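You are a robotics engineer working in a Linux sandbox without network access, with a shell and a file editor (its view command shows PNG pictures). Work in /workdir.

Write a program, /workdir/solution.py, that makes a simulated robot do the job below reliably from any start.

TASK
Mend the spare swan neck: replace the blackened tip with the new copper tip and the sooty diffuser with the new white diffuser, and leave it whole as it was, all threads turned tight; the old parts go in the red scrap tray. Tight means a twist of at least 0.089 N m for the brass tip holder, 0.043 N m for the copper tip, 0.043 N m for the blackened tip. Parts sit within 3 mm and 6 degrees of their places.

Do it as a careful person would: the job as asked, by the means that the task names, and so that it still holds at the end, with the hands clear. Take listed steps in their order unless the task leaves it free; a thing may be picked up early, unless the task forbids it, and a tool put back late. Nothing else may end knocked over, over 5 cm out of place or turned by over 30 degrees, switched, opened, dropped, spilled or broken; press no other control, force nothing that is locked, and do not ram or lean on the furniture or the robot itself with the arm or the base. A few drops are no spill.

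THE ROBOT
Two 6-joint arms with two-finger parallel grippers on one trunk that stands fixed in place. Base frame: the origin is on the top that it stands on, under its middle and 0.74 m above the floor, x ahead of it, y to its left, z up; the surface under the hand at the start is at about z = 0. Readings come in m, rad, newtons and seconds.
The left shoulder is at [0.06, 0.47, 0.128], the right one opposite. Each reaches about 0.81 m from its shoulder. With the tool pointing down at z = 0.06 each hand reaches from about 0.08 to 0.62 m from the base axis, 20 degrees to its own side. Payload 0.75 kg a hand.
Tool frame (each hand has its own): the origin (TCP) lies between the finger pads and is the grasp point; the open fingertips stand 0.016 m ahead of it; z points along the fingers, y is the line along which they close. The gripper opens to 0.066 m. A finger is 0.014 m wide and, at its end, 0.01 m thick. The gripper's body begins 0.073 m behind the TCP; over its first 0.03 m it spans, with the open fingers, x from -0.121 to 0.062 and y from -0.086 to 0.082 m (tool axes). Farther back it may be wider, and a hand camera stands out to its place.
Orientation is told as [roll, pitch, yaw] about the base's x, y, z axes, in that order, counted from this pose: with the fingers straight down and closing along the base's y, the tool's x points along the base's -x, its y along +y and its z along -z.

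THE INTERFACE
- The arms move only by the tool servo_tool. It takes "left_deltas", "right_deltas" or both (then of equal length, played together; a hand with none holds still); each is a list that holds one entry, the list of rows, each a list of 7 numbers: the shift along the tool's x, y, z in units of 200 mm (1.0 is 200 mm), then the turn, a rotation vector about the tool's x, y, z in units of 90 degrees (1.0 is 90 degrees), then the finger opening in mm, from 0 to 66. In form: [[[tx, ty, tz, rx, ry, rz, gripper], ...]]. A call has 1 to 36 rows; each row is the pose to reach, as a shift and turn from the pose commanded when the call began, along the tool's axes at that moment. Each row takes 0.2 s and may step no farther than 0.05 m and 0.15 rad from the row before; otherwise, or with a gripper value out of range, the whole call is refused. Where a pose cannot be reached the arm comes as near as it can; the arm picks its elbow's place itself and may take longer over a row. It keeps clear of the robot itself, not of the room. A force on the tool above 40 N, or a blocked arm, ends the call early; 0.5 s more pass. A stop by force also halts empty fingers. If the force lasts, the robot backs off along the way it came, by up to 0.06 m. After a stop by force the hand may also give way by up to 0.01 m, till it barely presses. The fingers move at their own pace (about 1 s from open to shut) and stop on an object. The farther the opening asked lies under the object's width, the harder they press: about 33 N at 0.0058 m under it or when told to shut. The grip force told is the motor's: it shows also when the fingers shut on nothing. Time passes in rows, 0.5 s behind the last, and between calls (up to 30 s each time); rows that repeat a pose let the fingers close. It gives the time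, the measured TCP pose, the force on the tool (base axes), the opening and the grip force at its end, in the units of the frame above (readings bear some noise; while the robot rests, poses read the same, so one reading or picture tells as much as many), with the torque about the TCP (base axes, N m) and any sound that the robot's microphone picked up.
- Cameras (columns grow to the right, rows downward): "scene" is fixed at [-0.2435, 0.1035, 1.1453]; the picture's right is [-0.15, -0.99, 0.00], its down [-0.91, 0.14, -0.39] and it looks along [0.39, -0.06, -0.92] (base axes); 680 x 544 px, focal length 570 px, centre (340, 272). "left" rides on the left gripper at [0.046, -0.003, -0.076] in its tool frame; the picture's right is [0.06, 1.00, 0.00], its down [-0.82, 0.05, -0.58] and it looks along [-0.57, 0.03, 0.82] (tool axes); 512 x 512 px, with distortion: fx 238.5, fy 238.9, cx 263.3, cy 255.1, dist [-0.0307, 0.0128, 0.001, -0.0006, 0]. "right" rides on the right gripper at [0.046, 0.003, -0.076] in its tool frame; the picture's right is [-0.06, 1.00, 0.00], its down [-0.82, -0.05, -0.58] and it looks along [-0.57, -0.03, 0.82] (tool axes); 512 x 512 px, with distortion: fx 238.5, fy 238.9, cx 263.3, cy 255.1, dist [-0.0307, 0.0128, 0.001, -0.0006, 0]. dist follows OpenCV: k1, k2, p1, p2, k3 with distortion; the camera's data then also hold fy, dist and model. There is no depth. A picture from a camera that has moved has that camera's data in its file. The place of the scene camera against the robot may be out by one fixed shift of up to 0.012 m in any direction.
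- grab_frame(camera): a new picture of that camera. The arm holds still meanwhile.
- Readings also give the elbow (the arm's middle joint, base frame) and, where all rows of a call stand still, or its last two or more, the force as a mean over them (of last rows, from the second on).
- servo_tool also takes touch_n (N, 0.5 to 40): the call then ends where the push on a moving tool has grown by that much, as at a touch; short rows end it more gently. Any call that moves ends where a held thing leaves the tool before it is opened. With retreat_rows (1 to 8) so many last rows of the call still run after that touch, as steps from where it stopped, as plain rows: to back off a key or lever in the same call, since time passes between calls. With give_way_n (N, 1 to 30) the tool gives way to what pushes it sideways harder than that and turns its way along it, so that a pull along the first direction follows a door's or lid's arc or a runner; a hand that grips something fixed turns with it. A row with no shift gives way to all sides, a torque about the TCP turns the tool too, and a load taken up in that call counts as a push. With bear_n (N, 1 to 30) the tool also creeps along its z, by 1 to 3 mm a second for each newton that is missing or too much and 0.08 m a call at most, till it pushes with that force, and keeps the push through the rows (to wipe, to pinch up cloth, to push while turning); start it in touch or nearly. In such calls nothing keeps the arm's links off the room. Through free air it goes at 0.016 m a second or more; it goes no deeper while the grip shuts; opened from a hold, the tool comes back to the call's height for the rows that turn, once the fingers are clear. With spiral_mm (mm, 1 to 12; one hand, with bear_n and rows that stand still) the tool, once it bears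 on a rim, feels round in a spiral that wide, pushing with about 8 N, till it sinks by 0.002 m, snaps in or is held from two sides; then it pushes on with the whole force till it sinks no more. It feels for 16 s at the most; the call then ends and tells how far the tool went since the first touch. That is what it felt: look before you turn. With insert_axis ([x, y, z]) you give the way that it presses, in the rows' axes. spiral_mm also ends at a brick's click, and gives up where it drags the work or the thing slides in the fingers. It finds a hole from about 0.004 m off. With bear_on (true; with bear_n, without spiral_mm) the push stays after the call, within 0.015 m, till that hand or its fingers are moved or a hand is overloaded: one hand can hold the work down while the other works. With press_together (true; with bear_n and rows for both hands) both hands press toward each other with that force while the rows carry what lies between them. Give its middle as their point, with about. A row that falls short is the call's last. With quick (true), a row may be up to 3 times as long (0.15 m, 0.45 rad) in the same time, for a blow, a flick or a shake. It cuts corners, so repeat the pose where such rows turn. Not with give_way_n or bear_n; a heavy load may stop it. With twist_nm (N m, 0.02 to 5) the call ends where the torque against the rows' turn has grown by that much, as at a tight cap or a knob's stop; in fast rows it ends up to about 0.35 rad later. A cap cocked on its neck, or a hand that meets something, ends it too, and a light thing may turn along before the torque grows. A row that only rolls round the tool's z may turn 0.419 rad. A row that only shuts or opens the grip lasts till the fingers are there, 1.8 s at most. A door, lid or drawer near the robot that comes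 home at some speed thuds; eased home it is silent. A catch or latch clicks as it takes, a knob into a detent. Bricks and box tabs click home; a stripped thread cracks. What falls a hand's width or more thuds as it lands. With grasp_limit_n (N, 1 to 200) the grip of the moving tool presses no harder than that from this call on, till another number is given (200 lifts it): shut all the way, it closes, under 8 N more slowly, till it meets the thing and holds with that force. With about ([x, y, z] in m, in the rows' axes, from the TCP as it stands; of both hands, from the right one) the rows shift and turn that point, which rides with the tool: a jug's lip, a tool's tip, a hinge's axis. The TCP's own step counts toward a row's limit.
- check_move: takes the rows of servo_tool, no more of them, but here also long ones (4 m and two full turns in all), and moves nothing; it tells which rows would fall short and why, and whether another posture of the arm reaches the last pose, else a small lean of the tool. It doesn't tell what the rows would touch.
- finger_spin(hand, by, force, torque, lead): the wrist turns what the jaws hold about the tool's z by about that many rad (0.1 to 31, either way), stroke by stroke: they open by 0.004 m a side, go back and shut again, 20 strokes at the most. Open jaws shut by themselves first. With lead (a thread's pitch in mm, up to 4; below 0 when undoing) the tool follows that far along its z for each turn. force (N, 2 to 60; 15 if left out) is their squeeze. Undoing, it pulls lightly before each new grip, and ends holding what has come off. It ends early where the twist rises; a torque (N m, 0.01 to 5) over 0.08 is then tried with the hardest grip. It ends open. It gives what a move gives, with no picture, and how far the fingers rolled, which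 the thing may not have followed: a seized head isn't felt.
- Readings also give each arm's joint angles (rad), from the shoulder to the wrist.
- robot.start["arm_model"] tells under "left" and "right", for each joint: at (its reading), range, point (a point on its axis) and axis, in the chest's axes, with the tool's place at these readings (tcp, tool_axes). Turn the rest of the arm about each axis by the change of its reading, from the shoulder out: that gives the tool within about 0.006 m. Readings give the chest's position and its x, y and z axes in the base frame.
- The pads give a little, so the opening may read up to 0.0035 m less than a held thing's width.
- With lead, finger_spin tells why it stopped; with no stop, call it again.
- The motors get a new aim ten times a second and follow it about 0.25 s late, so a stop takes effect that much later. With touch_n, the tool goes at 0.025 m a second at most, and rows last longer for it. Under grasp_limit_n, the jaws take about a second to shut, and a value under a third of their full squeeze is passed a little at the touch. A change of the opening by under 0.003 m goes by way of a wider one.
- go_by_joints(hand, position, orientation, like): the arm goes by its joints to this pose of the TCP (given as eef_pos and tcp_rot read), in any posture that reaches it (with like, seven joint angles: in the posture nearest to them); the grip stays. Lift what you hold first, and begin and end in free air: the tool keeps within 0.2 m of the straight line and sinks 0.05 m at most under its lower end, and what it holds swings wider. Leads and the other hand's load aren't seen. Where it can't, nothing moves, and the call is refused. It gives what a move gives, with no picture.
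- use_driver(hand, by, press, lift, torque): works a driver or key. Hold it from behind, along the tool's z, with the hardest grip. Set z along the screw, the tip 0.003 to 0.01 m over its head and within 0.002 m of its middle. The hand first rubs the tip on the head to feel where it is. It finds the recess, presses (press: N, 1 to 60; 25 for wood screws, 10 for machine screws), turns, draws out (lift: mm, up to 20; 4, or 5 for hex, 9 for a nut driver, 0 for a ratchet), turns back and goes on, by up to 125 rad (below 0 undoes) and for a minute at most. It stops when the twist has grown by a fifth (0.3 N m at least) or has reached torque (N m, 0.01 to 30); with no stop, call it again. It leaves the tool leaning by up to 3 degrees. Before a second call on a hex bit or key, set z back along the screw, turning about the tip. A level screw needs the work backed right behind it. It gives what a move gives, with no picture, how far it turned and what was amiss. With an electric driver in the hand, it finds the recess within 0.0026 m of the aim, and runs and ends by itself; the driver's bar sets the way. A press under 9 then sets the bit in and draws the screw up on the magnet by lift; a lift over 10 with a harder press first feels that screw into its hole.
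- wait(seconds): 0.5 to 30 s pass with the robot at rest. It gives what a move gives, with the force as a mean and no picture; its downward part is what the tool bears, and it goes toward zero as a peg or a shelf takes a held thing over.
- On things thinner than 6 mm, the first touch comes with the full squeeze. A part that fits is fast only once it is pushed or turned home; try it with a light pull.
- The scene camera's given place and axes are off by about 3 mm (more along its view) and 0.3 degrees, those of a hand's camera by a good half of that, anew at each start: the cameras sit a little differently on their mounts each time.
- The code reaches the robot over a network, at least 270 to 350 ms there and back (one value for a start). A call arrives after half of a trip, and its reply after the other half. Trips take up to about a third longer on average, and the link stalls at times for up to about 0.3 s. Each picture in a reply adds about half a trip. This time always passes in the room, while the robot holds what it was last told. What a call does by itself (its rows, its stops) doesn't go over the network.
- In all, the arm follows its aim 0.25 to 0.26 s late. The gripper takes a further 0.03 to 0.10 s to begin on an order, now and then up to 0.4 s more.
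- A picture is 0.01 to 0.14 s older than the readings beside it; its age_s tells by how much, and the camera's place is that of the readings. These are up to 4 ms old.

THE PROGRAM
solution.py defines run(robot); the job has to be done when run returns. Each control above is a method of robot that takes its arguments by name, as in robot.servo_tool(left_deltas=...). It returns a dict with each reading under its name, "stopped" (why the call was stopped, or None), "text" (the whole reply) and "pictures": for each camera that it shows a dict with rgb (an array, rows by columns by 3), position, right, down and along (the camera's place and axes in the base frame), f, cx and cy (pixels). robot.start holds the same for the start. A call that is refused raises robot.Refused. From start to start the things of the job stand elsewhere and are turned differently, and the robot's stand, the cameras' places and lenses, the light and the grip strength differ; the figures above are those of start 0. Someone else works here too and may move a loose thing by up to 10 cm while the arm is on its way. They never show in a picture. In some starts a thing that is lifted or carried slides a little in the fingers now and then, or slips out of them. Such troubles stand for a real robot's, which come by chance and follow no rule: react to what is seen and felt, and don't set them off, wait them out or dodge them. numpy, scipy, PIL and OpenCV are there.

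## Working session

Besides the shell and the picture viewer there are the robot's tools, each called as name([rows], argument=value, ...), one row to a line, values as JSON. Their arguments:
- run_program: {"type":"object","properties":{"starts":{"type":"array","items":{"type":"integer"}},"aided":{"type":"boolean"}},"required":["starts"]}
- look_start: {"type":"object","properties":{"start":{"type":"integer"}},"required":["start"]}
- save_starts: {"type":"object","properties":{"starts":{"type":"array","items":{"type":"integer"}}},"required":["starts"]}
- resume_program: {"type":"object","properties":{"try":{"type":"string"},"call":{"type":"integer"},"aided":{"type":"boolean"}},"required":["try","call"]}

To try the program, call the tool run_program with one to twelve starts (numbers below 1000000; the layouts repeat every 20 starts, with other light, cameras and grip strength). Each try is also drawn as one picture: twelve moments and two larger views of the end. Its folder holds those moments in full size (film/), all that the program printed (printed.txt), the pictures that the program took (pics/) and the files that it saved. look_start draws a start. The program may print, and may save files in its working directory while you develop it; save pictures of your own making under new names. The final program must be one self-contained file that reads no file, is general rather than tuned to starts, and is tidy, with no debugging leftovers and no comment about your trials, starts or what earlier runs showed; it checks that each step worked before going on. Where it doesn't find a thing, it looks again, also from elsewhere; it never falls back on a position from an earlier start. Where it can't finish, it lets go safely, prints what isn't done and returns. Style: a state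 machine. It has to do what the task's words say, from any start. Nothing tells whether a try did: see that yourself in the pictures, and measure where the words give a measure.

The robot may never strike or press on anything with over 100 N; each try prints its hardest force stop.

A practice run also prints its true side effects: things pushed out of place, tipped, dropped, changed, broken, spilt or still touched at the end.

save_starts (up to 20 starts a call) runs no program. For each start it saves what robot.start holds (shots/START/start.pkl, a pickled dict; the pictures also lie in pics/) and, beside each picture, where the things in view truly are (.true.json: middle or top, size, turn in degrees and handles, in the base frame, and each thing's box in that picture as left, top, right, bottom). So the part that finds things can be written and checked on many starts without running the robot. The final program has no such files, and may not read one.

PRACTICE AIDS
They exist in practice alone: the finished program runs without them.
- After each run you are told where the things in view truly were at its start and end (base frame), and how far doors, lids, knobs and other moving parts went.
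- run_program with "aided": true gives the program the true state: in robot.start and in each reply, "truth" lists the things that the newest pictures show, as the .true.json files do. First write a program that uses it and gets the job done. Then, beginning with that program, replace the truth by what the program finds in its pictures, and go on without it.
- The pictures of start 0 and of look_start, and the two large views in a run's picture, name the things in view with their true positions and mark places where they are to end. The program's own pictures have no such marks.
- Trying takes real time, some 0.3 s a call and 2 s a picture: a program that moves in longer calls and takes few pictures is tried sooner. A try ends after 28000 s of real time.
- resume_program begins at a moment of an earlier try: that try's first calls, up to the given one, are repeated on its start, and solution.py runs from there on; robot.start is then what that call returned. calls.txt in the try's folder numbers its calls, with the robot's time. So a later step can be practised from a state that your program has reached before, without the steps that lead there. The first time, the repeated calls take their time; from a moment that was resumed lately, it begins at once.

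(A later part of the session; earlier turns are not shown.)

```bash
cd /workdir; cat src/h_job.py
```

```text
# --------------------------------------------------------------------------------------------- job

TRANSIT = .215  # fingertips and loads travel at this height, over everything that stands on the table
OPEN = .066
PATIENCE = 12  # setbacks that one step may have
LOOKOUTS = [(.16, -.19, 1.3), (.23, -.15, 1.2), (.16, -.27, -1.3), (.25, -.36, .6), (.27, -.5, 0), (.2, -.08, -1.3),
            (.4, -.45, 1.5), (.4, -.45, -1.5), (.15, -.02, 0), (.2, -.6, 1.3)]
PARKING = np.array([[.27, -.42, 0], [.26, -.53, 0], [.22, -.635, 0], [.38, -.42, 0], [.38, -.64, 0]])
SLANT, SLANT_ROLL = .9, 1.4  # the lean and the roll at which a part that lies on the last of these spots is taken


class Job:
    """The state machine. Each state is a method that does one thing, checks it and returns the next state."""

    def __init__(self, robot):
        self.robot, self.arm, self.bench = robot, Arm(robot), Bench()
        self.sight, bench = Sight(self.arm), self.bench
        self.plan = [(bench.shroud, self.park, 'take the shroud off'),
                     (bench.holder, self.secure, 'tighten the holder, so that it stays when the tip is undone'),
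                     (bench.old_tip, self.scrap, 'scrap the blackened tip'),
                     (bench.holder, self.park, 'take the holder off'),
                     (bench.old_diffuser, self.scrap, 'scrap the sooty diffuser'),
                     (bench.new_diffuser, self.mount, 'fit the white diffuser'),
                     (bench.holder, self.mount, 'screw the holder on'),
                     (bench.new_tip, self.mount, 'screw the copper tip in'),
                     (bench.shroud, self.mount, 'push the shroud on')]
        self.part, self.goal, _ = self.plan[0]
        self.setbacks, self.grips = 0, []  # of the present step
        self.surveyed = False

    def run(self):
        state = self.survey
        while state:
            try:
                state = state()
            except (Trouble, self.robot.Refused, np.linalg.LinAlgError) as trouble:
                print(f'{state.__name__}: {trouble}')
                if isinstance(trouble, Slipped):
                    self.let_slip()
                self.setbacks += 1
                state = self.recover if self.setbacks <= PATIENCE + 3 else None
        if self.plan:
            print('Not done:', '; '.join(words for _, _, words in self.plan))

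    # ---- moves

    def transit_height(self):
        clear = max(TRANSIT, self.bench.summit() + .015) if self.surveyed else TRANSIT
        return clear + max(.016, self.part.place[2, 3] if self.part.site == HELD else 0)

    def above(self, point, height):
        """The point at this height that is the nearest within easy reach."""
        shoulder = self.arm.chain.shoulder
        outward = (point - shoulder) * [1, 1, 0]
        reach = np.clip(norm(outward), .19, .65 if height < .16 else .5)
        return shoulder * [1, 1, 0] + unit(outward) * reach + UP * height

    def route(self, target):
        """The way to a target: up to the transit height, across and down."""
        arm, height = self.arm, self.transit_height()
        start, end = arm.tool[:3, 3], arm.chain.true_pose(target)[:3, 3]
        if norm((end - start)[:2]) < .02 and abs(target[5] - arm.joints[5]) < .3:
            return [target]
        way = [arm.stance(self.above(start, height), arm.joints[5])] if start[2] < height - .005 else []
        if end[2] < height - .005:
            way.append(arm.stance(self.above(end, height), target[5]))
        return way + [target]

    def travel(self, target):
        for joints in self.route(target):
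            sinks = self.arm.chain.true_pose(joints)[2, 3] < self.arm.tool[2, 3] - .05
            self.arm.glide(joints, .012 if sinks and self.part.site == HELD else .028)

    def room_along(self, targets, opening):
        """The least room that the hand has on a way through these targets."""
        path = targets[:1] + [joints for leg in zip(targets, targets[1:]) for joints in self.arm.line(*leg, .02)]
        return min(self.bench.room(self.arm.chain.true_pose(joints), opening, self.part) for joints in path)

    def lower(self, target, spare=.005):
        """Sinks slowly to a little beyond the target, so that it presses lightly on what it meets.
        Gives how far above the target it stands."""
        arm = self.arm
        arm.glide(arm.offset(target, -UP * spare), .001, touch_n=20)
        return arm.tool[2, 3] - arm.chain.true_pose(target)[2, 3]

    def set_down(self, target):
        """Sinks in small steps till the held part's foot holds the hand back."""
        arm, level = self.arm, self.arm.chain.true_pose(target)[2, 3]
        arm.settle(arm.offset(target, UP * .006), strict=False)
        for height in np.arange(.0045, -.007, -.0015):
            arm.glide(arm.offset(target, UP * height), touch_n=20)
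            if arm.tool[2, 3] - level - height > .0022:
                break

    def upright_lean(self):
        """The lean of the fingers at which the held part is upright. One held end to end counts as lying across."""
        axis = self.part.place[:3, 2]
        return np.arctan2(-axis[0], -axis[2]) if abs(axis[1]) < .7 else np.pi / 2

    def carrying(self, point, roll, tipped=0.):
        """The stance that has the held part's foot at a point, upright or tipped by an angle."""
        return self.arm.stance(point, roll, self.upright_lean() + tipped, self.part.place[:3, 3])

    def close(self):
        part, arm = self.part, self.arm
        arm.fingers(0)
        width = part.width_for(arm.tool)
        if not .75 * width < arm.width < width + .0028:
            raise Trouble(f'the fingers have not closed on the {part.name}')
        arm.least_width = .55 * arm.width

    def regrip(self, angle):
        """Takes the part anew with the wrist turned, and centred on the neck, which may have crept."""
        arm, part = self.arm, self.part
        arm.fingers(part.width + .02)
        arm.roll(angle, rate=.4)
        self.track_neck()
        target = arm.stance(self.bench.neck[:3, 3] + UP * (part.level + part.grip), arm.joints[5])
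        if norm((arm.chain.true_pose(target) - arm.tool)[:2, 3]) > .0009:
            arm.settle(target)
        self.close()

    def let_go(self, site):
        part, arm = self.part, self.arm
        arm.relax()
        if part.site == HELD:
            part.place = arm.tool @ part.place
        part.site = site
        arm.fingers(arm.width + .02)

    def let_slip(self):
        self.arm.least_width = 0.
        if self.part.site == HELD:
            self.part.site, self.part.place = LOST, self.arm.tool @ self.part.place

    def comes_away(self):
        """Pulls lightly at the gripped part, and tells whether it follows."""
        arm = self.arm
        command, start = arm.command, arm.tool[2, 3]
        arm.glide(arm.offset(arm.joints, UP * .004), .001)
        if arm.tool[2, 3] - start > .002:
            return True
        arm.play([command] * 2)
        return False

    def tighten(self):
        """Turns the gripped part in small steps till it bears its twist. False where the wrist runs out first."""
        arm, part, twists = self.arm, self.part, [0.]
        while arm.joints[5] < 2.8:
            step = 0. if twists[-1] > part.twist else .05 if twists[-1] > .04 else .14
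            arm.roll(step, -part.pitch * step / FULL_TURN, rate=.07)
            twists.append(arm.reply['right_wrist_torque'][2])
            if min(twists[-2:]) > part.twist or sum(twists[-10:]) / 10 > .8 * part.twist:
                return True
        return False

    # ---- looks

    def look(self):
        """Takes a picture. A held part is measured in it, and then left out of account."""
        view, part = self.sight.look(), self.part
        if part.site == HELD:
            held = view.tool @ part.place
            slide = np.clip(part.shape.top + .01 - inv(part.place)[2, 3], .004, .03)  # as far as the pads still hold it
            place, share = locate([view], part.shape, held, (.002, 0, .004))
            slid, slid_share = locate([view], part.shape, held @ pose(-UP * slide / 2), (.002, 0, slide / 2))
            if max(share, slid_share - .1) > .4:
                part.place = inv(view.tool) @ (place if share > slid_share - .1 else slid)
            view.cover_shape(view.eye(view.tool @ part.place), part.shape)
        return view

    def look_from(self, point, roll=0., lean=0.):
        self.travel(self.arm.stance(point, roll, lean))
        return self.look()

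    def lookouts(self):
        return (self.look_from(np.array([x, y, .27]), roll) for x, y, roll in LOOKOUTS)

    def seek(self, box, rough, views):
        """Finds a box near a place: in these views, or else from the lookouts, whose views are added."""
        reach, tilt = (.13, 0) if self.surveyed else (.22, .1)
        for view in itertools.chain(list(views), self.lookouts()):
            if view not in views:
                views.append(view)
            place = spot_box(view, box, rough * [1, 1, 0], reach, tilt)
            if place is not None:
                return place
        raise Trouble('the neck, the board or the tray is not to be seen')

    def find_neck(self, roll, height):
        """Looks down on the neck from this height, and seeks it anew if its plate is not where it was."""
        bench = self.bench
        for _ in range(3):
            view = self.look_from(bench.neck[:3, 3] * [1, 1, 0] + UP * height, roll)
            plate, share = refit_box(view, PLATE, bench.neck)
            if share > .6:
                bench.neck = plate
                return view
            bench.neck = self.seek(PLATE, bench.neck[:3, 3], [view])
        raise Trouble('the neck is not to be seen')

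    def track_neck(self):
        """Measures the place of the neck's axis from close by."""
        view, bench = self.look(), self.bench
        place, share = locate([view], bench.stack(), bench.neck, (.006, .006, 0))
        plate, plate_share = refit_box(view, PLATE, place)
        if share < .33 or plate_share < .5 or norm((plate - place)[:3, 3]) > .0028:
            raise Trouble('the neck has moved')
        bench.neck = pose(place[:3, 3], plate[:3, :3])

    def shows_on_neck(self):
        """Looks from two sides whether the part is on the neck, and measures its pose there. The shroud
        leans where it is not pushed home."""
        part, bench = self.part, self.bench
        views = [self.find_neck(roll, part.entry + part.shape.top + .025) for roll in (1.2, -1.2)]
        middle, half = (part.entry + part.seat) / 2, (part.entry - part.seat) / 2
        leans = span(.05 * (part is bench.shroud), .05)
        fits = [locate(views, part.shape, bench.neck @ nudge([0, 0, middle, x, y, 0]), (.002, .002, half + .003),
                       leans.max() / 2) for x, y in grid(leans, leans)]
        place, share = max(fits, key=lambda result: result[1])
        if share > .45:
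            part.place, part.level = place, place[2, 3] - bench.neck[2, 3]
        return share > .45

    def look_at_tray(self):
        """Finds the tray, and measures how much of its floor is covered."""
        tray = self.bench.tray[:3, 3]
        point = np.array([np.clip(tray[0] + .03, .2, .24), min(tray[1] - .15, .03), .25])
        views = [self.look_from(point, self.arm.azimuth(point) - bearing(tray - point), .6)]
        self.bench.tray = self.seek(TRAY, tray, views)
        return covered_area(views[-1], self.bench.tray)

    def has_reached_tray(self):
        area = self.look_at_tray()
        grown, self.bench.scrap_area = area - self.bench.scrap_area, area
        return grown > .0001

    def candidates(self, part, view, postures):
        """Poses at which a picture seems to show a loose part, the likeliest first."""
        bench = self.bench
        board = spot_box(view, BOARD, bench.board[:3, 3] * [1, 1, 0], .12)
        if board is not None and norm((board - bench.board)[:2, 3]) > .004:
            bench.board = pose(np.r_[board[:2, 3], bench.board[2, 3]], board[:3, :3])
        tiles = bench.tiles()
        found = [result for some in postures for result in scan(view, part.shape, part.colour, tiles, some)]
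        return [place for place, share in sorted(found, key=lambda result: -result[1]) if share > .52]

    def confirm(self, place):
        """Looks closely from two sides whether the part is at this place, and measures its pose."""
        arm, part, views = self.arm, self.part, []
        middle = apply(place, UP * part.shape.top / 2)
        for height in (.14, .19, .24, .28):
            stances = [arm.stance(self.above(middle, height), roll) for roll in (1., -1.)]
            if self.room_along([arm.offset(stances[0], UP * .1), *stances], OPEN) > .01:
                break
        self.travel(stances[0])
        views.append(self.look())
        arm.glide(stances[1])
        views.append(self.look())
        place, share = refine(views, part.shape, place, .01)
        found = share > .55 and apply(place, part.shape.hull)[:, 2].min() > self.bench.board[2, 3] - .007
        if found:
            part.site, part.place = LOOSE, place
        return found

    def search(self):
        """Searches the table for the part, standing or lying: first round its last place, then everywhere."""
        part, tried = self.part, []
        postures = [np.eye(4)], [part.shape.lying(yaw) for yaw in np.arange(15) * np.pi / 15]
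        last = self.above(np.minimum(part.place[:3, 3], [.3, -.05, 0]), .26)
        for view in itertools.chain((self.look_from(last, roll) for roll in (1.2, -1.2)), self.lookouts()):
            for place in self.candidates(part, view, postures)[:2]:
                if all(norm((place - other)[:3, 3]) > .012 or place[:3, 2] @ other[:3, 2] < .8 for other in tried):
                    tried.append(place)
                    if self.confirm(place):
                        return
        raise Trouble(f'the {part.name} is not to be seen')

    # ---- grips

    def rolls(self, near):
        """Rolls of the hand for gripping the upright part, the nearest first. The holder is taken by its flats."""
        place, rolls = self.bench.place(self.part), span(2.7, .3)
        if self.part is self.bench.holder:
            flat = (self.arm.azimuth(place[:3, 3]) - bearing(place[:3, 0])) % (np.pi / 3)
            rolls = flat + np.arange(-3, 3) * np.pi / 3
        return sorted((roll for roll in rolls if abs(roll) < 2.85), key=lambda roll: abs(roll - near))

    def standing_grips(self):
        """Stances that take the standing part, each with its drawback."""
        part = self.part
        heights = part.grip + np.array([0, .006, .012] if part.shape is TIP else [0])
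        for roll, lean, aside, height in grid(self.rolls(0), [0, -.2, -.35, -.5], [0, .0045, -.0045], heights):
            cost = abs(roll) * (1 - 30 * lean) - 20 * lean + 1500 * abs(aside) + 1000 * (height - part.grip)
            yield cost, self.arm.stance(apply(part.place, UP * (height - .011)), roll, lean, (aside, 0, .011))
< truncated lines 296-304 >
...          yaw += bearing(part.place[:3, 2])
            point = apply(part.place, UP * along) + turn(UP * yaw) @ [ahead, 0, height + .03 * abs(bank)]
            return arm.stance(point, np.clip(wrapped(arm.azimuth(point) - yaw), -2.95, 2.95), lean, bank=bank)

        if self.goal != self.scrap:
            yield 0, stance(max(part.grip - .005, .026), np.pi, SLANT, 0)
        shares, banks = ([.5, .3, .7, .1, .88], [0, .25, -.25]) if shape is SHROUD else ([.5, .3, .7], [0])
        for yaw, share, lean, bank in grid([0, np.pi], shares, [0, .3, -.3, .65, -.55], banks):
            cost = 5 + 8 * abs(share - .5) + 5 * abs(lean) + 15 * abs(bank)
            yield cost, stance(share * shape.top, yaw, lean, -height * np.tan(lean), bank)
        for yaw, aside, lean in grid([-np.pi / 2, np.pi / 2], [0, .003, -.003], [0, .3, -.3]) if shape is not SHROUD else ():
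            yield 12 + 1000 * abs(aside) + 5 * abs(lean), stance(shape.top / 2, yaw, lean, aside - height * np.tan(lean))

    def choose_grip(self):
        """The best stance for taking the loose part that the arm reaches with some leeway toward its shoulder,
        one that hovers over it, and the fingers' opening. Grips that have been tried count as worse."""
        arm, part, options = self.arm, self.part, []
        top = apply(part.place, part.shape.hull)[:, 2].max()
        for cost, grip in self.standing_grips() if is_upright(part.place) else self.lying_grips():
            tool = arm.chain.true_pose(grip)
            opening = part.width_for(tool) + .016
            room = self.bench.room(tool, opening, part)
            if room > -.005 and abs(grip[3]) < 1.3 and grip[4] > .2 and abs(grip[5]) < 3:
                cost += np.interp(room, [-.005, 0, .005], [50, 12, 0])
                cost += 4 * sum(norm(grip - old) < .1 for old in self.grips)
                options.append((cost, grip, top + .026 - tool[2, 3], opening))
        inward = .006 * unit((arm.chain.shoulder - part.place[:3, 3]) * [1, 1, 0])
        for _, grip, rise, opening in sorted(options, key=lambda option: option[0]):
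            hover = arm.backed(grip, rise)
            way = [*self.route(hover), grip]
            nearer = [arm.offset(joints, inward) for joints in (grip, arm.backed(grip, rise / 2), hover)]
            if self.room_along(way[-3:], opening) > -.005 and arm.reaches(*way, *nearer):
                self.grips.append(grip)
                return grip, hover, opening
        raise Trouble(f'the hand cannot get at the {part.name}')

    # ---- states

    def survey(self):
        """Calibrates the arm and finds everything that the job needs."""
        arm, sight, bench = self.arm, self.sight, self.bench
        arm.fingers(.012)
        narrow = next(self.lookouts())
        arm.fingers(OPEN)
        views = [self.look()]
        sight.find_mount([narrow, *views])
        sight.aim(views[0])
        neck = self.seek(PLATE, np.array([.2, -.1, 0]), views)
        board = self.seek(BOARD, np.array([.15, -.25, 0]), views)
        for place, height, roll, lean, back in ((neck, .26, 2.3, 0, 0), (neck, .26, 1.2, .3, .07), (neck, .26, 0, 0, 0),
                                                (neck, .26, -2.3, 0, 0), (neck, .26, -1.2, .3, .07),
                                                (neck, .25, 0, .4, .12), (board, .25, 0, -.3, -.07)):
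            heading = turn(UP * (arm.azimuth(place[:3, 3]) - roll))[:, 0]
            views.append(self.look_from(self.above(place[:3, 3] - back * heading, height), roll, lean))
        low = .16 if norm((neck - board)[:2, 3]) > .14 else .25
        for roll in (1.5, -1.5):
            arm.glide(arm.stance(self.above(board[:3, 3], low), roll))
            views.append(self.look())
        bench.neck, bench.board = sight.calibrate(views, neck, board)
        bench.leaflet = spot_leaflet(views)
        trays = [spot_box(view, TRAY, np.array([.15, .15, 0]), .15) for view in views]
        trays = [place for place in trays if place is not None] or [self.seek(TRAY, np.array([.15, .15, 0]), [])]
        bench.tray = min(trays, key=lambda place: sum(norm((place - other)[:2, 3]) for other in trays))
        for part in (bench.new_diffuser, bench.new_tip):
            found = (place for view in views[::-1] for place in self.candidates(part, view, [[np.eye(4)]]))
            part.place = next(found, bench.board)
        if BOARD.distance(apply(inv(bench.board), bench.new_tip.place[:3, 3])) < .02:
            self.plan.insert(0, (bench.new_tip, self.park, 'move the copper tip, which the board could knock over'))
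        self.surveyed = True
        return self.take_up

    def find(self):
        """Finds the part whose turn it is."""
        part = self.part
        if self.setbacks > PATIENCE:
            return self.withdraw
        self.arm.fingers(.05)
        if part.site == LOST or part.site == ON_NECK and self.setbacks:
            if not self.bench.seat_is_taken(part) and self.shows_on_neck():
                askew = part is self.bench.shroud and part.level > part.seat + .004
                part.site = LOOSE if askew else ON_NECK
                return self.grip_loose if askew else self.grip_mounted
            if part.site == LOST and self.goal == self.scrap and self.has_reached_tray():
                part.site = SCRAPPED
                return self.next_step
        if part.site == ON_NECK:
            return self.grip_mounted
        if part.site == LOST or not self.confirm(part.place):
            self.search()
        return self.grip_loose

    def grip_mounted(self):
        arm, part, bench = self.arm, self.part, self.bench
        self.find_neck(0, self.transit_height())
        roll = self.rolls(0 if self.goal == self.secure or not part.pitch else 2.4 if part.shape is TIP else 2.1)[0]
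        arm.fingers(part.width + .022)
        arm.glide(arm.stance(bench.neck[:3, 3] * [1, 1, 0] + UP * (bench.summit() + .022), roll))
        self.track_neck()
        arm.settle(arm.stance(bench.neck[:3, 3] + UP * (part.level + part.grip), roll))
        self.close()
        return self.secure if self.goal == self.secure else self.unscrew if part.pitch else self.lift

    def grip_loose(self):
        arm, part = self.arm, self.part
        grip, hover, opening = self.choose_grip()
        arm.fingers(opening)
        self.travel(hover)
        reach = (.004, .004, 0) if is_upright(part.place) else (0, .004, .004)
        place, share = locate([self.look()], part.shape, part.place, reach)
        if share < .4:
            raise Trouble(f'the {part.name} has moved')
        shift, part.place = (place - part.place)[:3, 3], place
        arm.settle(arm.offset(grip, shift), strict=False)
        self.close()
        return self.lift

    def secure(self):
        if not self.tighten():
            raise Trouble('the holder does not get tight')
        self.let_go(ON_NECK)
        return self.next_step

    def unscrew(self):
        arm, part = self.arm, self.part
        stroke = FULL_TURN * (3 / 4 if part.shape is TIP else 2 / 3)
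        rise = part.pitch * stroke / FULL_TURN
        while part.level < part.entry + 3 * part.pitch:
            arm.roll(-stroke, rise)
            part.level += rise
            if part.level > part.entry + .3 * part.pitch and self.comes_away():
                return self.lift
            self.regrip(stroke)
        raise Trouble(f'the {part.name} does not come loose')

    def lift(self):
        """Lifts the gripped part clear, and sees how it sits in the fingers."""
        arm, part, bench = self.arm, self.part, self.bench
        mounted, level = part.site == ON_NECK, bench.place(part)[2, 3]
        held = pose([0, 0, part.grip], FINGERS_DOWN) if mounted else inv(arm.tool) @ part.place
        part.site, part.place = HELD, held
        if abs(held[1, 2]) < .7:
            part.place = pose(held[:3, 3] * [1, 0, 1], turn([0, self.upright_lean(), 0]) @ FINGERS_DOWN)
        arm.rise(.014, .002)
        arm.rise(max(bench.summit() + .012 - (arm.tool @ part.place)[2, 3], .005) if mounted else .012)
        self.look()
        if (arm.tool @ part.place)[2, 3] < level + .005:
            self.let_go(LOST)
            raise Trouble(f'the {part.name} has stayed behind')
        return self.deliver

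    def deliver(self):
        """A part that is to go on the neck but sits badly in the fingers is first put down and taken anew."""
        foot = self.part.place[:3, 3]
        askew = abs(self.upright_lean()) > .04 or abs(foot[0]) > .002 or not -.004 < foot[2] - self.part.grip < .007
        return self.park if askew and self.goal == self.mount else self.goal

    def park(self):
        """Stands the held part on a free spot of the table. One that lies across the fingers is laid down
        the right way round to be taken at a slant."""
        arm, part, bench = self.arm, self.part, self.bench
        spots, roll, tipped = bench.ground(PARKING), 0., 0.
        if abs(self.upright_lean()) > .8:
            tipped = -np.sign(self.upright_lean()) * np.pi / 2
            spots = spots[-1:] + UP * part.shape.radius
            roll = wrapped(SLANT_ROLL + bearing(part.place[:3, 2] * [1, -1, 0]))
        spot = spots[np.minimum(bench.distance(spots), .1).argmax()]
        self.travel(self.carrying(spot + UP * .02, roll, tipped))
        self.look()
        self.set_down(self.carrying(spot, roll, tipped))
        self.let_go(LOOSE)
        arm.rise(apply(part.place, part.shape.hull)[:, 2].max() + .03 - arm.tool[2, 3])
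        if tipped:
            self.setbacks += 1
            return self.find
        place, share = locate([self.look()], part.shape, part.place, (.004, .004, 0))
        if share < .4:
            raise Trouble(f'the {part.name} does not stand where it was put')
        part.place = place
        return self.next_step if self.goal == self.park else self.find

    def scrap(self):
        """Lays the held part in the tray."""
        arm, part, bench = self.arm, self.part, self.bench
        bench.scrap_area = self.look_at_tray()
        along = bench.tray[:3, 0] * np.sign(bench.tray[1, 0])
        spot = bench.tray[:3, 3] + along * (.018 if part.shape is TIP else -.02) + UP * .004
        points = np.r_[apply(part.place, part.shape.hull), grid([-.007, .007], [0], [.016])]
        for lean, roll in grid([.5, .35, .65, .2, .8], [0, -.3, -.6]):
            down = arm.stance(spot, roll, lean, apply(part.place, UP * part.shape.top / 3))
            down = arm.offset(down, UP * (spot[2] - apply(arm.chain.true_pose(down), points)[:, 2].min()))
            over = arm.offset(down, UP * .12)
            if self.room_along([arm.joints, over, arm.offset(down, UP * .04)], arm.width) > 0 and arm.reaches(over, down):
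                break
        else:
            raise Trouble('the tray is out of reach')
        back = arm.joints
        arm.glide(over)
        view = self.look()
        around = spot + grid(span(.02, .005), span(.02, .005), [0])
        if sample(view.mask(is_red), view.project(view.camera, around)).mean() < .6:
            arm.glide(back)
            raise Trouble('the tray has moved')
        arm.glide(arm.offset(down, UP * .012), .012)
        self.lower(down, .009)
        self.let_go(LOST)
        arm.glide(over)
        arm.glide(back)
        if not self.has_reached_tray():
            raise Trouble(f'the {part.name} does not show in the tray')
        part.site = SCRAPPED
        return self.next_step

    def mount(self):
        """Sets the held part on the neck."""
        arm, part, bench = self.arm, self.part, self.bench
        roll = -2.7 if part.pitch else 0.

        def at(level):
            return self.carrying(bench.neck[:3, 3] + UP * level, roll)

        self.find_neck(roll, self.transit_height())
        for level in [bench.summit() + .012] + [part.entry + .004] * (part is not bench.shroud):
            arm.settle(at(level), strict=False)
            self.track_neck()
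        if self.deliver() != self.mount:
            return self.park
        arm.settle(at(part.entry + .003), .004)
        part.level = part.entry if part.pitch else part.seat + .02 * (part is bench.shroud)
        if self.lower(at(part.level)) > .003:
            raise Trouble(f'the {part.name} does not go on')
        part.site = ON_NECK
        if part.pitch:
            return self.screw
        if part is bench.shroud:
            arm.glide(at(part.seat - .005), .001, touch_n=35)
        part.level = part.seat
        self.let_go(ON_NECK)
        return self.check

    def screw(self):
        arm, part = self.arm, self.part
        turned = 2.7 - arm.joints[5]
        arm.roll(turned, twist_nm=.12)
        arm.relax()
        if self.comes_away():
            part.site = HELD
            raise Trouble(f'the thread of the {part.name} has not caught')
        while turned < 6.5 * FULL_TURN:
            part.level = max(part.entry - part.pitch * turned / FULL_TURN, part.seat)
            self.regrip(-np.pi / 3 * np.floor((arm.joints[5] + 2.8) / (np.pi / 3)))
            start = arm.joints[5]
            quick = min(2.7 - start, 3.3 * FULL_TURN - turned)
            ran = quick <= 0 or arm.roll(quick, -part.pitch * quick / FULL_TURN, twist_nm=.12)
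            if (not ran or start + quick < 2.69) and self.tighten():
                self.let_go(ON_NECK)
                return self.check
            turned += arm.joints[5] - start
        raise Trouble(f'the {part.name} does not get tight')

    def check(self):
        """Measures whether the part is home."""
        part = self.part
        if not self.shows_on_neck() or part.level - part.seat > .0017:
            raise Trouble(f'the {part.name} is not home')
        part.level = part.seat
        return self.next_step

    def next_step(self):
        print('Done:', self.plan.pop(0)[2])
        return self.take_up if self.plan else self.withdraw

    def take_up(self):
        (self.part, self.goal, _), self.setbacks, self.grips = self.plan[0], 0, []
        return self.find

    def recover(self):
        """Gets the hand clear and takes the step up again. Every other time, and when giving up, a held
        part is first put down."""
        arm, part = self.arm, self.part
        arm.relax()
        if part.site != HELD:
            arm.fingers(min(max(arm.width, part.width) + .012, OPEN))
        arm.glide(arm.backed(arm.joints, .02) if self.setbacks % 2 else arm.offset(arm.joints, UP * .02), .004)
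        if arm.tool[2, 3] < .15:
            arm.glide(arm.offset(arm.joints, self.above(arm.tool[:3, 3], .15) - arm.tool[:3, 3]), .015)
        if part.site == HELD:
            return self.deliver if self.setbacks % 2 and self.setbacks <= PATIENCE else self.park
        return self.survey if not self.surveyed and self.setbacks <= PATIENCE else self.find

    def withdraw(self):
        self.arm.fingers(.05)
        self.travel(self.arm.stance(np.array([.3, -.4, .28])))


def run(robot):
    Job(robot).run()
```

```bash
cd /workdir; sed -n 290,310p src/h_job.py; cat src/a_geometry.py src/b_shapes.py
```

```text
        """Stances that take the standing part, each with its drawback."""
        part = self.part
        heights = part.grip + np.array([0, .006, .012] if part.shape is TIP else [0])
        for roll, lean, aside, height in grid(self.rolls(0), [0, -.2, -.35, -.5], [0, .0045, -.0045], heights):
            cost = abs(roll) * (1 - 30 * lean) - 20 * lean + 1500 * abs(aside) + 1000 * (height - part.grip)
            yield cost, self.arm.stance(apply(part.place, UP * (height - .011)), roll, lean, (aside, 0, .011))

    def lying_grips(self):
        """Stances that take the lying part: at a slant from its top end, or else from above or end to end."""
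        arm, part, shape = self.arm, self.part, self.part.shape

        height = .017 - shape.radius

        def stance(along, yaw, lean, ahead, bank=0.):
            yaw += bearing(part.place[:3, 2])
            point = apply(part.place, UP * along) + turn(UP * yaw) @ [ahead, 0, height + .03 * abs(bank)]
            return arm.stance(point, np.clip(wrapped(arm.azimuth(point) - yaw), -2.95, 2.95), lean, bank=bank)

        if self.goal != self.scrap:
            yield 0, stance(max(part.grip - .005, .026), np.pi, SLANT, 0)
        shares, banks = ([.5, .3, .7, .1, .88], [0, .25, -.25]) if shape is SHROUD else ([.5, .3, .7], [0])
"""Mend the spare swan neck: a new diffuser and a new tip go in, the old ones into the scrap tray.

The right arm does all the work. It first calibrates itself on the neck's base plate and the spares
board, finds every part by fitting its outline to the hand camera's pictures, and then runs through
the states of `Job`. Lengths are in metres, angles in radians, poses are 4 x 4 matrices.
"""
import itertools

import cv2
import numpy as np
from scipy.spatial.transform import Rotation

# ---------------------------------------------------------------------------------------- geometry

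inv = np.linalg.inv
norm = np.linalg.norm
FULL_TURN = 2 * np.pi
UP = np.array([0., 0., 1.])
FINGERS_DOWN = np.diag([-1., 1., -1.])


def pose(position=(0, 0, 0), rotation=None):
    matrix = np.eye(4)
    matrix[:3, 3] = position
    if rotation is not None:
        matrix[:3, :3] = rotation
    return matrix


def turn(vector):
    return cv2.Rodrigues(np.array(vector, float))[0]


def turn_between(start, end):
    """The rotation vector, in the outer axes, that takes one orientation to another."""
    return Rotation.from_matrix(end[:3, :3] @ start[:3, :3].T).as_rotvec()


def nudge(six):
    return pose(six[:3], turn(six[3:]))


def on_table(x, y, yaw=0.):
    return pose([x, y, 0], turn(UP * yaw))


def shifted(matrix, shift):
    return pose(matrix[:3, 3] + shift, matrix[:3, :3])


def apply(matrix, points):
    return np.asarray(points) @ matrix[:3, :3].T + matrix[:3, 3]


def unit(vectors):
    return vectors / (norm(vectors, axis=-1, keepdims=True) + 1e-12)


def bearing(vector):
    return np.arctan2(vector[1], vector[0])


def wrapped(angle):
    return (angle + np.pi) % FULL_TURN - np.pi


def is_upright(place):
    return place[2, 2] > .9


def squared_up(axes):
    left, _, right = np.linalg.svd(np.array(axes, float).T)
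    return left @ right


def grid(*axes):
    return np.stack(np.meshgrid(*axes, indexing='ij'), -1).reshape(-1, len(axes))


def span(half, step):
    return np.arange(-round(half / step), round(half / step) + 1) * step


def robust_fit(residuals, start, spread, mean=0., rounds=5, scale=.4):
    """Gauss-Newton with Cauchy weights on pixel residuals and a Gaussian prior on the unknowns."""
    x, spread = np.array(start, float), np.array(spread, float)
    for _ in range(rounds):
        errors = residuals(x)
        slopes = np.stack([residuals(x + step * 1e-4) - errors for step in np.diag(spread)], 1) * 1e4
        weights = 1 / (1 + (errors / scale) ** 2)
        normal = slopes.T @ (slopes * weights[:, None]) + np.eye(len(x))
        x -= spread * np.linalg.solve(normal, slopes.T @ (errors * weights) + (x - mean) / spread)
    return x


# ------------------------------------------------------------------------------------------ shapes
# A shape tells the edges that an eye at a given place sees: points, tangents and outward directions.
# `tint` is the mix of red, green and blue that rises from the shape to its surroundings, if one does.


class Box:
    def __init__(self, low, high, tint=None, colour=None):
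        self.low, self.high, self.tint, self.colour = np.array(low), np.array(high), tint, colour
        self.middle = np.r_[(self.low + self.high)[:2] / 2, self.high[2]]

    def distance(self, points):
        return np.maximum(self.low - points, points - self.high).max(-1)

    def edges(self, eye):
        found = []
        for along in range(3):
            a, b = (along + 1) % 3, (along + 2) % 3
            for sign_a, sign_b in grid([-1, 1], [-1, 1]):
                outward = np.eye(3)[a] * sign_a + np.eye(3)[b] * sign_b
                corner = np.where(outward > 0, self.high, self.low)
                facing = (eye - corner) * outward > 0
                if facing[a] != facing[b]:
                    steps = np.arange(.003, (self.high - self.low)[along] - .002, .0025)[:, None]
                    tangent = np.eye(3)[along]
                    found.append(np.broadcast_arrays(corner + steps * tangent, tangent, outward))
        return np.concatenate(found, 1)


class Lathe:
    """A turned shape about z. `profile` lists (radius, height) in mm, up the outside and down the
    bore; `rims` are the corners that show as edges and `walls` the stretches whose outline does."""
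    tint = None

    def __init__(self, profile, rims, walls):
        self.profile, self.rims, self.walls = np.array(profile) / 1000, rims, walls
        self.radius, self.top = self.profile.max(0)
        self.bounds = Box([-self.radius, -self.radius, 0], [self.radius, self.radius, self.top])
        self.hull = np.r_[self.hoop(1, 0), self.hoop(1, self.top)]
        self.body = np.r_[self.hoop(.6, .4 * self.top), self.hoop(.75, .9 * self.top)]

    def hoop(self, share, height):
        angles = np.linspace(0, 2 * np.pi, 12, endpoint=False)
        return share * self.radius * np.stack([np.cos(angles), np.sin(angles), 0 * angles], 1) + height * UP

    def flanks(self, eye):
        """Points that show just beside the shape, to its left and right."""
        side, height = grid([-1, 1], [.1, .3, .5, .7, .9]).T[..., None]
        return side * unit(np.cross(UP, eye)) * (self.radius + .005) + height * self.top * UP

    def lying(self, yaw):
        """Its pose on its side, with its middle over the origin and its top toward `yaw`."""
        return pose(UP * self.radius, turn(UP * yaw)) @ pose([-self.top / 2, 0, 0], turn([0, np.pi / 2, 0]))

    def edges(self, eye):
        found = []
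        for radius, height in self.profile[list(self.rims)]:
            angles = np.linspace(0, 2 * np.pi, int(max(12, radius / .0002)), endpoint=False)
            radial = np.stack([np.cos(angles), np.sin(angles), 0 * angles], 1)
            found.append([radius * radial + height * UP, np.cross(UP, radial), radial])
        for wall in self.walls:
            (r0, z0), (r1, z1) = self.profile[wall:wall + 2]
            taper = (r1 - r0) / (z1 - z0)
            cosine = (r0 + taper * (eye[2] - z0)) / max(norm(eye[:2]), 1e-6)
            for side in (-1, 1) if abs(cosine) < .9 else ():
                angle = np.arctan2(eye[1], eye[0]) + side * np.arccos(cosine)
                radial = np.array([np.cos(angle), np.sin(angle), 0])
                tangent = taper * radial + UP
                steps = np.arange(.001, z1 - z0, .002)[:, None]
                found.append(np.broadcast_arrays(r0 * radial + z0 * UP + steps * tangent, tangent, radial))
        found = np.concatenate(found, 1)
        return found[:, ~self.hides(found[0], eye)]

    def hides(self, points, eye, margin=-.0001):
        """Whether the line of sight to each point passes through the shape's material."""
        sight = points[:, None] + unit(eye - points)[:, None] * np.geomspace(.001, .2, 40)[:, None]
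        radius, height = norm(sight[..., :2], axis=-1) - margin, sight[..., 2]
        inside = np.zeros(radius.shape, bool)
        for (r0, z0), (r1, z1) in zip(self.profile, np.roll(self.profile, -1, 0)):
            if z0 != z1:
                crossed = (height > z0) != (height > z1)
                inside ^= crossed & (radius < r0 + (height - z0) * (r1 - r0) / (z1 - z0))
        return inside.any(1)


class Stack:
    """Turned shapes on one axis, each with the height of its foot."""
    tint = None

    def __init__(self, *layers):
        self.layers = layers
        self.top = max(shape.top + height for shape, height in layers)

    def edges(self, eye):
        found = []
        for shape, height in self.layers:
            edges = shape.edges(eye - UP * height)
            edges[0] += UP * height
            hidden = np.zeros(edges.shape[1], bool)
            for other, level in self.layers:
                if other is not shape:
                    hidden |= other.hides(edges[0] - UP * level, eye - UP * level)
            found.append(edges[:, ~hidden])
        return np.concatenate(found, 1)


class Fingers:
    """The outline of both fingers as the hand camera sees it, in the tool frame."""
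    tint = (1, 1, 1)
    corners = np.array([[15.6, 18.4, -18.], [9.45, 0., 17.25], [-.77, -.12, 16.95], [-17.7, 4.6, -29.25]]) / 1000

    def __init__(self, opening):
        self.sides = [(self.corners + [0, opening / 2, 0]) * [1, sign, 1] for sign in (-1, 1)]

    def edges(self, eye):
        found = []
        for side, sign in zip(self.sides, (-1, 1)):
            outwards = [[1, 0, 1], [0, -sign, 0], [0, -sign, 0]]
            for start, end, outward, count in zip(side, side[1:], outwards, (16, 8, 16)):
                steps = np.linspace(.15, .85, count)[:, None]
                found.append(np.broadcast_arrays(start + steps * (end - start), end - start, outward))
        return np.concatenate(found, 1)


def is_blue(red, green, blue):
    return (blue > 1.3 * red) & (blue > 1.13 * green) & (blue > .17)


def is_wood(red, green, blue):
    return (red > 1.3 * blue) & (green > 1.15 * blue) & (green > .72 * red) & (red > .15)


def is_red(red, green, blue):
    return (red > 2 * green) & (green < 1.3 * blue) & (red > .2)


def is_copper(red, green, blue):
    return (red > 1.28 * green) & (green > 1.1 * blue) & (red > .18)


def is_brass(red, green, blue):
    return (red > 1.1 * green) & (green > 1.5 * blue)


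def is_dark(red, green, blue):
    return red + green + blue < 1.35


def is_white(red, green, blue):
    return (red < 1.15 * blue) & (green > 1.06)


def is_warm(red, green, blue):
    return (red > 1.03 * blue) & (red < 1.2 * blue) & (green > .35)


PLATE = Box([-.095, -.055, .004], [.055, .055, .0195], (2, 0, -1), is_blue)
BOARD = Box([-.0606, -.0407, .003], [.0606, .0407, .019], (-1, 0, 1.7), is_wood)
TRAY = Box([-.063, -.0485, .001], [.063, .0485, .028], (-.7, 1, 0), is_red)
ABOVE_PLATE = np.r_[grid([-.075, -.0625, -.05], [-.012, 0, .012], [.04, .055]),
                    grid([-.03, -.015], [0], [.045]), grid([0], [0], np.arange(.08, .15, .01))]
ROUND_PLATE = np.r_[grid([-.105, .065], span(.06, .015), [.01]), grid(span(.08, .016) - .02, [-.065, .065], [.01])]

CLAMP = Box([-.11, -.028, 0], [-.035, .028, .062])
TUBE = Box([-.045, -.014, 0], [.014, .014, .128])
LEAFLET = Box([0, -.212, -.05], [.3, .212, .3])

NECK = Lathe([(13.3, 103.5), (13.8, 111.5), (10.5, 112), (10.6, 128.3), (4, 128.3), (3.9, 149), (3.2, 150), (0, 150),
              (0, 103.5)], rims=(0, 1, 2, 3, 6), walls=(0, 2, 4))
DIFFUSER = Lathe([(9.9, 0), (9.85, 16), (4.6, 15.8), (4.6, 0)], rims=(0, 1, 2), walls=(0,))
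HOLDER = Lathe([(7, 0), (7, 8), (8, 8), (8, 18), (7, 18), (6.75, 26.2), (3.5, 25.7), (3.5, 0)],
               rims=(0, 5, 6), walls=(0, 4))
TIP = Lathe([(3, 0), (3, 6), (5, 6), (4.85, 25), (3.2, 30), (0, 30), (0, 0)], rims=(0, 2, 4), walls=(0, 2, 3))
SHROUD = Lathe([(13.8, 0), (14, 59), (11.1, 84), (8.5, 84), (11, 59), (11, 0)], rims=(0, 2, 3), walls=(0, 1))
```

```bash
cd /workdir; cat src/c_view.py src/d_chain.py
```

```text
# ---------------------------------------------------------------------------------------- pictures


def sample(image, pixels):
    flat = np.asarray(pixels, np.float32).reshape(-1, 2)
    padded = np.resize(flat, (-(-len(flat) // 1024), 1024, 2))
    values = cv2.remap(image, padded, None, cv2.INTER_LINEAR)
    return values.reshape(-1, *image.shape[2:])[:len(flat)].reshape(pixels.shape[:-1] + image.shape[2:])


def camera_pose(picture):
    return pose(picture['position'], squared_up([picture['right'], picture['down'], picture['along']]))


def table_colour(colours):
    """The table is the coolest of the bright, plain surfaces in a picture."""
    bright = colours[colours.sum(1) >= np.percentile(colours.sum(1), 65)]
    plain = bright[bright.max(1) < np.minimum(1.35 * bright.min(1), 253)]
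    plain = plain if len(plain) else bright
    warmth = plain[:, 0] / plain[:, 2]
    return np.median(plain[warmth < np.percentile(warmth, 20) + .02], 0)


class View:
    """One picture. Its methods take `eye`, the camera's pose in the frame of what is looked at."""

    def __init__(self, picture, joints, opening):
        self.joints, self.fingers = joints, Fingers(opening)
        self.tool = self.camera = None
        self.focal = np.array([picture['f'], picture.get('fy', picture['f'])])
        self.centre = np.array([picture['cx'], picture['cy']])
        self.lens = np.array(picture.get('dist', np.zeros(5)), float)
        rgb = picture['rgb'].astype(np.float32) + 2
        rgb /= table_colour(cv2.resize(rgb, None, fx=.125, fy=.125, interpolation=cv2.INTER_AREA).reshape(-1, 3))
        self.rgb = rgb / np.maximum(rgb.mean(-1, keepdims=True) / 1.15, 1)  # the table reads 1; highlights are dimmed
        self.smooth = cv2.GaussianBlur(self.rgb, (0, 0), .9)
        self.clear = np.zeros(rgb.shape[:2], np.float32)
        self.clear[4:-4, 4:-4] = 1

    def eye(self, place):
        return inv(place) @ self.camera

    def cover(self, corners):
        """Leaves a polygon of the picture out of account."""
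        covered = cv2.fillPoly(np.zeros(self.clear.shape, np.uint8), [corners.round().astype(np.int32)], 1)
        self.clear[cv2.dilate(covered, np.ones((7, 7))) > 0] = 0

    def cover_fingers(self, mount):
        for side, sign in zip(self.fingers.sides, (-1, 1)):
            outer, tip, heel, inner = self.project(mount, side)
            far = [self.centre[0] + sign * 2000, 900]
            self.cover(np.array([4 * outer - 3 * tip, tip, heel, 4 * inner - 3 * heel, far]))

    def cover_shape(self, eye, shape):
        pixels = self.project(eye, shape.hull)
        self.cover(cv2.convexHull(np.float32(pixels))[:, 0])

    def mask(self, colour):
        return colour(*np.moveaxis(self.smooth, -1, 0)).astype(np.float32) * self.clear

    def project(self, eye, points):
        local = (points - eye[:3, 3]) @ eye[:3, :3]
        x, y = np.moveaxis(local[..., :2] / np.maximum(local[..., 2:], 1e-3), -1, 0).clip(-2, 2)
        k1, k2, p1, p2, k3 = self.lens
        r = x * x + y * y
        bulge = 1 + r * (k1 + r * (k2 + r * k3))
        bent = [x * bulge + 2 * p1 * x * y + p2 * (r + 2 * x * x),
                y * bulge + 2 * p2 * x * y + p1 * (r + 2 * y * y)]
        return np.stack(bent, -1) * self.focal + self.centre

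    def outline(self, eye, shape):
        """The shape's edge points with their pixels and their outward normals in the picture."""
        points, tangents, outward = shape.edges(eye[:3, 3])
        pixels = self.project(eye, points)
        normals = unit(self.project(eye, points + 1e-4 * unit(tangents)) - pixels)[:, ::-1] * [1, -1]
        outward = self.project(eye, points + 1e-4 * outward) - pixels
        return points, pixels, normals * np.where((normals * outward).sum(1) < 0, -1, 1)[:, None]

    def step(self, inner, outer, tint):
        """How strongly two colours differ: in the way that the tint asks for, or else in hue above all."""
        change = outer - inner
        if tint is None:
            change = 5 * change - 4.15 * change.mean(-1, keepdims=True)
            return norm(change, axis=-1) / (norm(outer + inner, axis=-1) / 2 + .3)
        return change @ unit(np.array(tint, np.float32))

    def support(self, eye, shape, shifts, width=1.3):
        """For each shift of the shape, how well its edges lie on edges of the picture (0 to 1)."""
        points, _, normals = self.outline(eye, shape)
        some = slice(None, None, len(points) // 90 + 1)
        pixels = self.project(eye, points[some] + shifts[:, None])
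        inner, outer = (sample(self.smooth, pixels + normals[some] * side) for side in (-width, width))
        strength = self.step(inner, outer, shape.tint).clip(0)
        strength = strength / (strength + .12)
        if isinstance(shape, Fingers):
            return strength.mean(1)
        seen = sample(self.clear, pixels)
        return (strength * seen).sum(1) / np.maximum(seen.sum(1), .6 * seen.shape[1])

    def match(self, eye, shape, reach):
        """Pairs the shape's edge points with the nearest strong edges within `reach` pixels."""
        points, pixels, normals = self.outline(eye, shape)
        offsets = span(reach + 2.5, .5)
        lines = sample(self.rgb, pixels[:, None] + normals[:, None] * offsets[:, None])
        rises = self.step(lines[:, 3:-7], lines[:, 7:-3], shape.tint)
        best = (rises * (1 - .3 * (offsets[5:-5] / reach) ** 2)).argmax(1)
        rows = np.arange(len(points))
        window = lines[rows[:, None], best[:, None] + np.arange(1, 10)]
        contrast = window[:, 6] - window[:, 2] if shape.tint is None else np.array([shape.tint])
        slope = (np.diff(window, axis=1) * contrast[:, None]).sum(2).clip(0) ** 2
        offset = offsets[best + 5] + slope @ np.arange(-1.75, 2, .5) / (slope.sum(1) + 1e-12)
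        found = pixels + normals * offset[:, None]
        seen = (sample(self.clear, pixels) > .9) | isinstance(shape, Fingers)
        good = seen & (rises[rows, best] > .05)
        return Match(self, points[good], found[good], normals[good], max(seen.sum(), len(points) / 2, 1))


class Match:
    """Edge points of a shape, paired with edges in a picture."""

    def __init__(self, view, points, pixels, normals, sought):
        self.view, self.points, self.pixels, self.normals, self.sought = view, points, pixels, normals, sought

    def errors(self, eye):
        return ((self.view.project(eye, self.points) - self.pixels) * self.normals).sum(1)

    def share(self, eye):
        """The share of the sought edge points that lie on an edge."""
        return (abs(self.errors(eye)) < .8).sum() / self.sought


def fit(views, shape, place, spread, reaches=(3, 2, 1.5), start=np.zeros(6)):
    """Moves a shape, by about `spread` at most, till its outline fits. Gives its pose and its matches."""
    x = start
    for reach in reaches:
        matches = [view.match(view.eye(place @ nudge(x)), shape, reach) for view in views]
        x = robust_fit(lambda y: np.concatenate([match.errors(match.view.eye(place @ nudge(y))) for match in matches]),
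                       x, np.add(spread, 1e-6), rounds=3, scale=reach / 5)
    return place @ nudge(x), matches


def locate(views, shape, place, reach, tilt=0.):
    """Searches a box round a place for a shape. Gives its pose and the share of its edges that show there."""
    nearest = min(norm(view.eye(place)[:3, 3] - shape.top * UP) for view in views)
    pixel = nearest / views[0].focal[0]
    shifts = grid(*[span(half, 1.3 * pixel * size) for half, size in zip(reach, (1, 1, 1.5))])
    scores = np.concatenate([sum(view.support(view.eye(place), shape, some) for view in views)
                             for some in np.array_split(shifts, len(shifts) // 2000 + 1)])
    spread = np.r_[np.divide(reach, 2), np.ones(2) * tilt, 0]
    place, matches = fit(views, shape, place, spread, start=np.r_[shifts[scores.argmax()], 0, 0, 0])
    return place, np.mean([match.share(match.view.eye(place)) for match in matches])


def scan(view, shape, colour, tiles, postures):
    """Searches a picture for a part in any of these postures. `tiles` are patches of points that it may
    rest on. Gives the likeliest poses, each with its share of edges."""
    mask, candidates = view.mask(colour), []
    middles = tiles[:, tiles.shape[1] // 2]
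    seen = norm(middles - view.camera[:3, 3], axis=1) < .42
    for (tile, middle), posture in itertools.product(zip(tiles[seen], middles[seen]), postures):
        place = shifted(posture, middle)
        eye, shifts = view.eye(place), (tile - middle) @ place[:3, :3]
        inside, beside = (sample(mask, view.project(eye, shifts[:, None] + points)).mean(1)
                          for points in (shape.body, shape.flanks(eye[:3, 3])))
        likely = inside - .8 * beside > .35
        if likely.any():
            scores = (inside - .8 * beside)[likely] * view.support(eye, shape, shifts[likely])
            candidates.append((scores.max(), place @ pose(shifts[likely][scores.argmax()])))
    candidates.sort(key=lambda candidate: -candidate[0])
    return [refine([view], shape, place, .003) for _, place in candidates[:5]]


def refine(views, shape, place, reach):
    """Locates a loose part near a place. A tip may perch on the board's edge; a part that lies is tried
    both ways round."""
    depth = .004 if len(views) > 1 else .001
    if is_upright(place):
        perches = shape is TIP and len(views) > 1
        return locate(views, shape, place, (reach, reach, .016 if perches else 1.5 * depth), .05 * perches)
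    for box, swing in ((depth, reach, max(reach, shape.top / 5)), 0), ((depth / 2, .002, .004), .08):
        middle = place @ pose(UP * shape.top / 2)
        ways = [middle @ pose(rotation=turn([way + yaw, 0, 0])) @ pose(-UP * shape.top / 2)
                for way, yaw in grid([0, np.pi], span(swing, .08))]
        place, share = max((locate(views, shape, way, box, (.1, .02)) for way in ways), key=lambda result: result[1])
    return place, share


def box_candidates(view, box, around, reach, count=3):
    """The likeliest poses of a box on the table within `reach` of a place, from its colour."""
    cell, rim = .004, 27
    steps = span(reach + rim * cell, cell)
    cells = (grid(steps, steps, [box.middle[2]]) + around).reshape(len(steps), -1, 3)
    coloured = sample(view.mask(box.colour), view.project(view.camera, cells))
    cells = cells[rim:-rim, rim:-rim]
    offsets, half = grid(*[span(rim * cell, cell)] * 2, [0]), (box.high - box.low) / 2
    yaws, scores = np.radians(np.arange(0, 180, 6)), []
    for yaw in yaws:
        beyond = (abs(offsets @ turn(UP * yaw)) - half)[:, :2].max(1).reshape(2 * rim + 1, -1)
        inside, border = beyond < 0, (beyond > .003) & (beyond < .015)
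        kernel = np.float32(inside / inside.sum() - border / border.sum())
        scores.append(cv2.matchTemplate(coloured, kernel, cv2.TM_CCORR))
    scores, found = np.array(scores), []
    while len(found) < count and scores.max() > .3:
        yaw, row, column = np.unravel_index(scores.argmax(), scores.shape)
        found.append(pose(cells[row, column], turn(UP * yaws[yaw])) @ pose(-box.middle))
        scores[:, norm(cells - cells[row, column], axis=-1) < .06] = 0
    return found


def half_turned(box, place):
    return place @ pose(2 * box.middle * [1, 1, 0], turn(UP * np.pi))


def is_drawing(view, plate):
    """The leaflet has pictures of the plate. They have cream paper round them."""
    pixels = view.project(view.eye(plate), ROUND_PLATE)
    return sample(view.mask(is_warm), pixels).sum() > .27 * sample(view.clear, pixels).sum()


def spot_box(view, box, around, reach, tilt=0.):
    """The pose of a box in one picture, or None. `tilt` allows for a camera whose pose is only roughly known."""
    best, most = None, .53
    for place in box_candidates(view, box, around, reach):
        place, (match,) = fit([view], box, place, [.02, .02, tilt / 8, tilt, tilt, .2], (7, 5, 3, 2))
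        share = match.share(view.eye(place))
        if share > most and not (box is PLATE and is_drawing(view, place)):
            best, most = place, share
    if box is PLATE and best is not None:
        blue = view.mask(is_blue)
        ways = best, half_turned(box, best)
        return min(ways, key=lambda way: sample(blue, view.project(view.eye(way), ABOVE_PLATE)).mean())
    return best


def refit_box(view, box, place):
    """Follows a box that has shifted a little at most. Gives its pose and the share of its edges that show."""
    place, (match,) = fit([view], box, place, [.002, .002, 0, 0, 0, .1], (5, 3, 2))
    return place, match.share(view.eye(place))


def covered_area(view, tray):
    """How much of the tray's inside does not look red, in square metres."""
    cell = .001
    pixels = view.project(view.eye(tray), grid(span(.055, cell), span(.04, cell), [.016]))
    return (sample(view.clear, pixels) - sample(view.mask(is_red), pixels)).sum() * cell ** 2


def spot_leaflet(views):
    """The pose of the leaflet, which leans back behind the work, from where its cream paper ends."""
    foot, side = span(.2, .025), np.arange(.01, .1, .015)
    inside, outside = (np.r_[grid([0], foot, [margin]), grid([0], [margin - .212, .212 - margin], side)]
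                       for margin in (.006, -.006))
    shifts, found = grid(np.arange(.25, .45, .005), span(.12, .008) - .06, [0]), []
    masks = [(view, view.mask(is_warm)) for view in views]
    for yaw in span(.35, .035):
        rotation = turn(UP * yaw) @ turn([0, .56, 0])
        scores = sum(sign * sample(mask, view.project(view.camera, shifts[:, None] + points @ rotation.T)).mean(1)
                     for view, mask in masks for points, sign in ((inside, 1), (outside, -1)))
        found.append((scores.max(), pose(shifts[scores.argmax()], rotation)))
    return max(found, key=lambda result: result[0])[1]


# --------------------------------------------------------------------------------------------- arm

JOINTS = [0, 1, 3, 4, 5, 6]
ROLL = np.eye(6)[5]
BENDING = [-.026, .017]


class Chain:
    """The right arm's kinematics, and how the true tool lies against the one that the motors read."""

    def __init__(self, start):
        model, chest = start['arm_model']['right'], np.array(start['chest position'])
        self.home = np.array(model['at'])[JOINTS]
        self.points = np.array(model['point'])[JOINTS] + chest
        self.axes = unit(np.array(model['axis'])[JOINTS])
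        self.tool = pose(model['tcp'] + chest, squared_up(model['tool_axes']))
        self.shoulder = self.points[1]
        self.errors = np.zeros(8)  # six joint offsets, then how shoulder and elbow bend under the arm's weight

    def links(self, joints):
        """The tool's pose, and a point and the axis of each joint."""
        moved, points, axes = np.eye(4), [], []
        for point, axis, angle in zip(self.points, self.axes, joints - self.home):
            points.append(apply(moved, point))
            axes.append(moved[:3, :3] @ axis)
            rotation = turn(axis * angle)
            moved = moved @ pose(point - rotation @ point, rotation)
        return moved @ self.tool, np.array(points), np.array(axes)

    def forward(self, joints):
        return self.links(joints)[0]

    def solve(self, target, joints):
        for _ in range(30):
            tool, points, axes = self.links(joints)
            slopes = np.r_[np.cross(axes, tool[:3, 3] - points).T, axes.T]
            step = np.linalg.solve(slopes, np.r_[target[:3, 3] - tool[:3, 3], turn_between(tool, target)])
            joints = joints + step / max(1, abs(step).max() / .4)
            if abs(step).max() < 1e-6:
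                break
        return joints

    def levers(self, joints):
        """How far upper arm, forearm and hand each reach out, seen from above."""
        tool, points, axes = self.links(joints)
        return np.diff([points[1], points[2], points[4], tool[:3, 3]], axis=0) @ np.cross(axes[1], UP)

    def bend(self, joints, errors):
        upper, fore, _ = self.levers(joints)
        return errors[:6] + [0, errors[6] * (upper + fore), errors[7] * fore, 0, 0, 0]

    def true_pose(self, joints, errors=None):
        return self.forward(joints + self.bend(joints, self.errors if errors is None else errors))

    def joints_for(self, target, near):
        """The joint readings at which the true tool is at the target."""
        true = self.solve(target, near)
        return true - self.bend(true - self.bend(true, self.errors), self.errors)

    def lag(self, joints):
        """How far the soft joints sag below their command, and how far friction holds them back."""
        levers = self.levers(joints)
        sag = np.array([0, levers @ [.063, .047, .018], levers @ [0, .021, .008], 0, levers[2] * .025, 0])
        return sag, np.array([.004, .018 + .85 * abs(sag[1]), .015, .004, .008, .005]) / 2


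def read_pose(reply):
    return pose(reply['right_eef_pos'], Rotation.from_euler('xyz', reply['right_tcp_rot']).as_matrix() @ FINGERS_DOWN)


def read_joints(chain, reply):
    return chain.solve(read_pose(reply), np.array(reply['right_joint angles'])[JOINTS])
```

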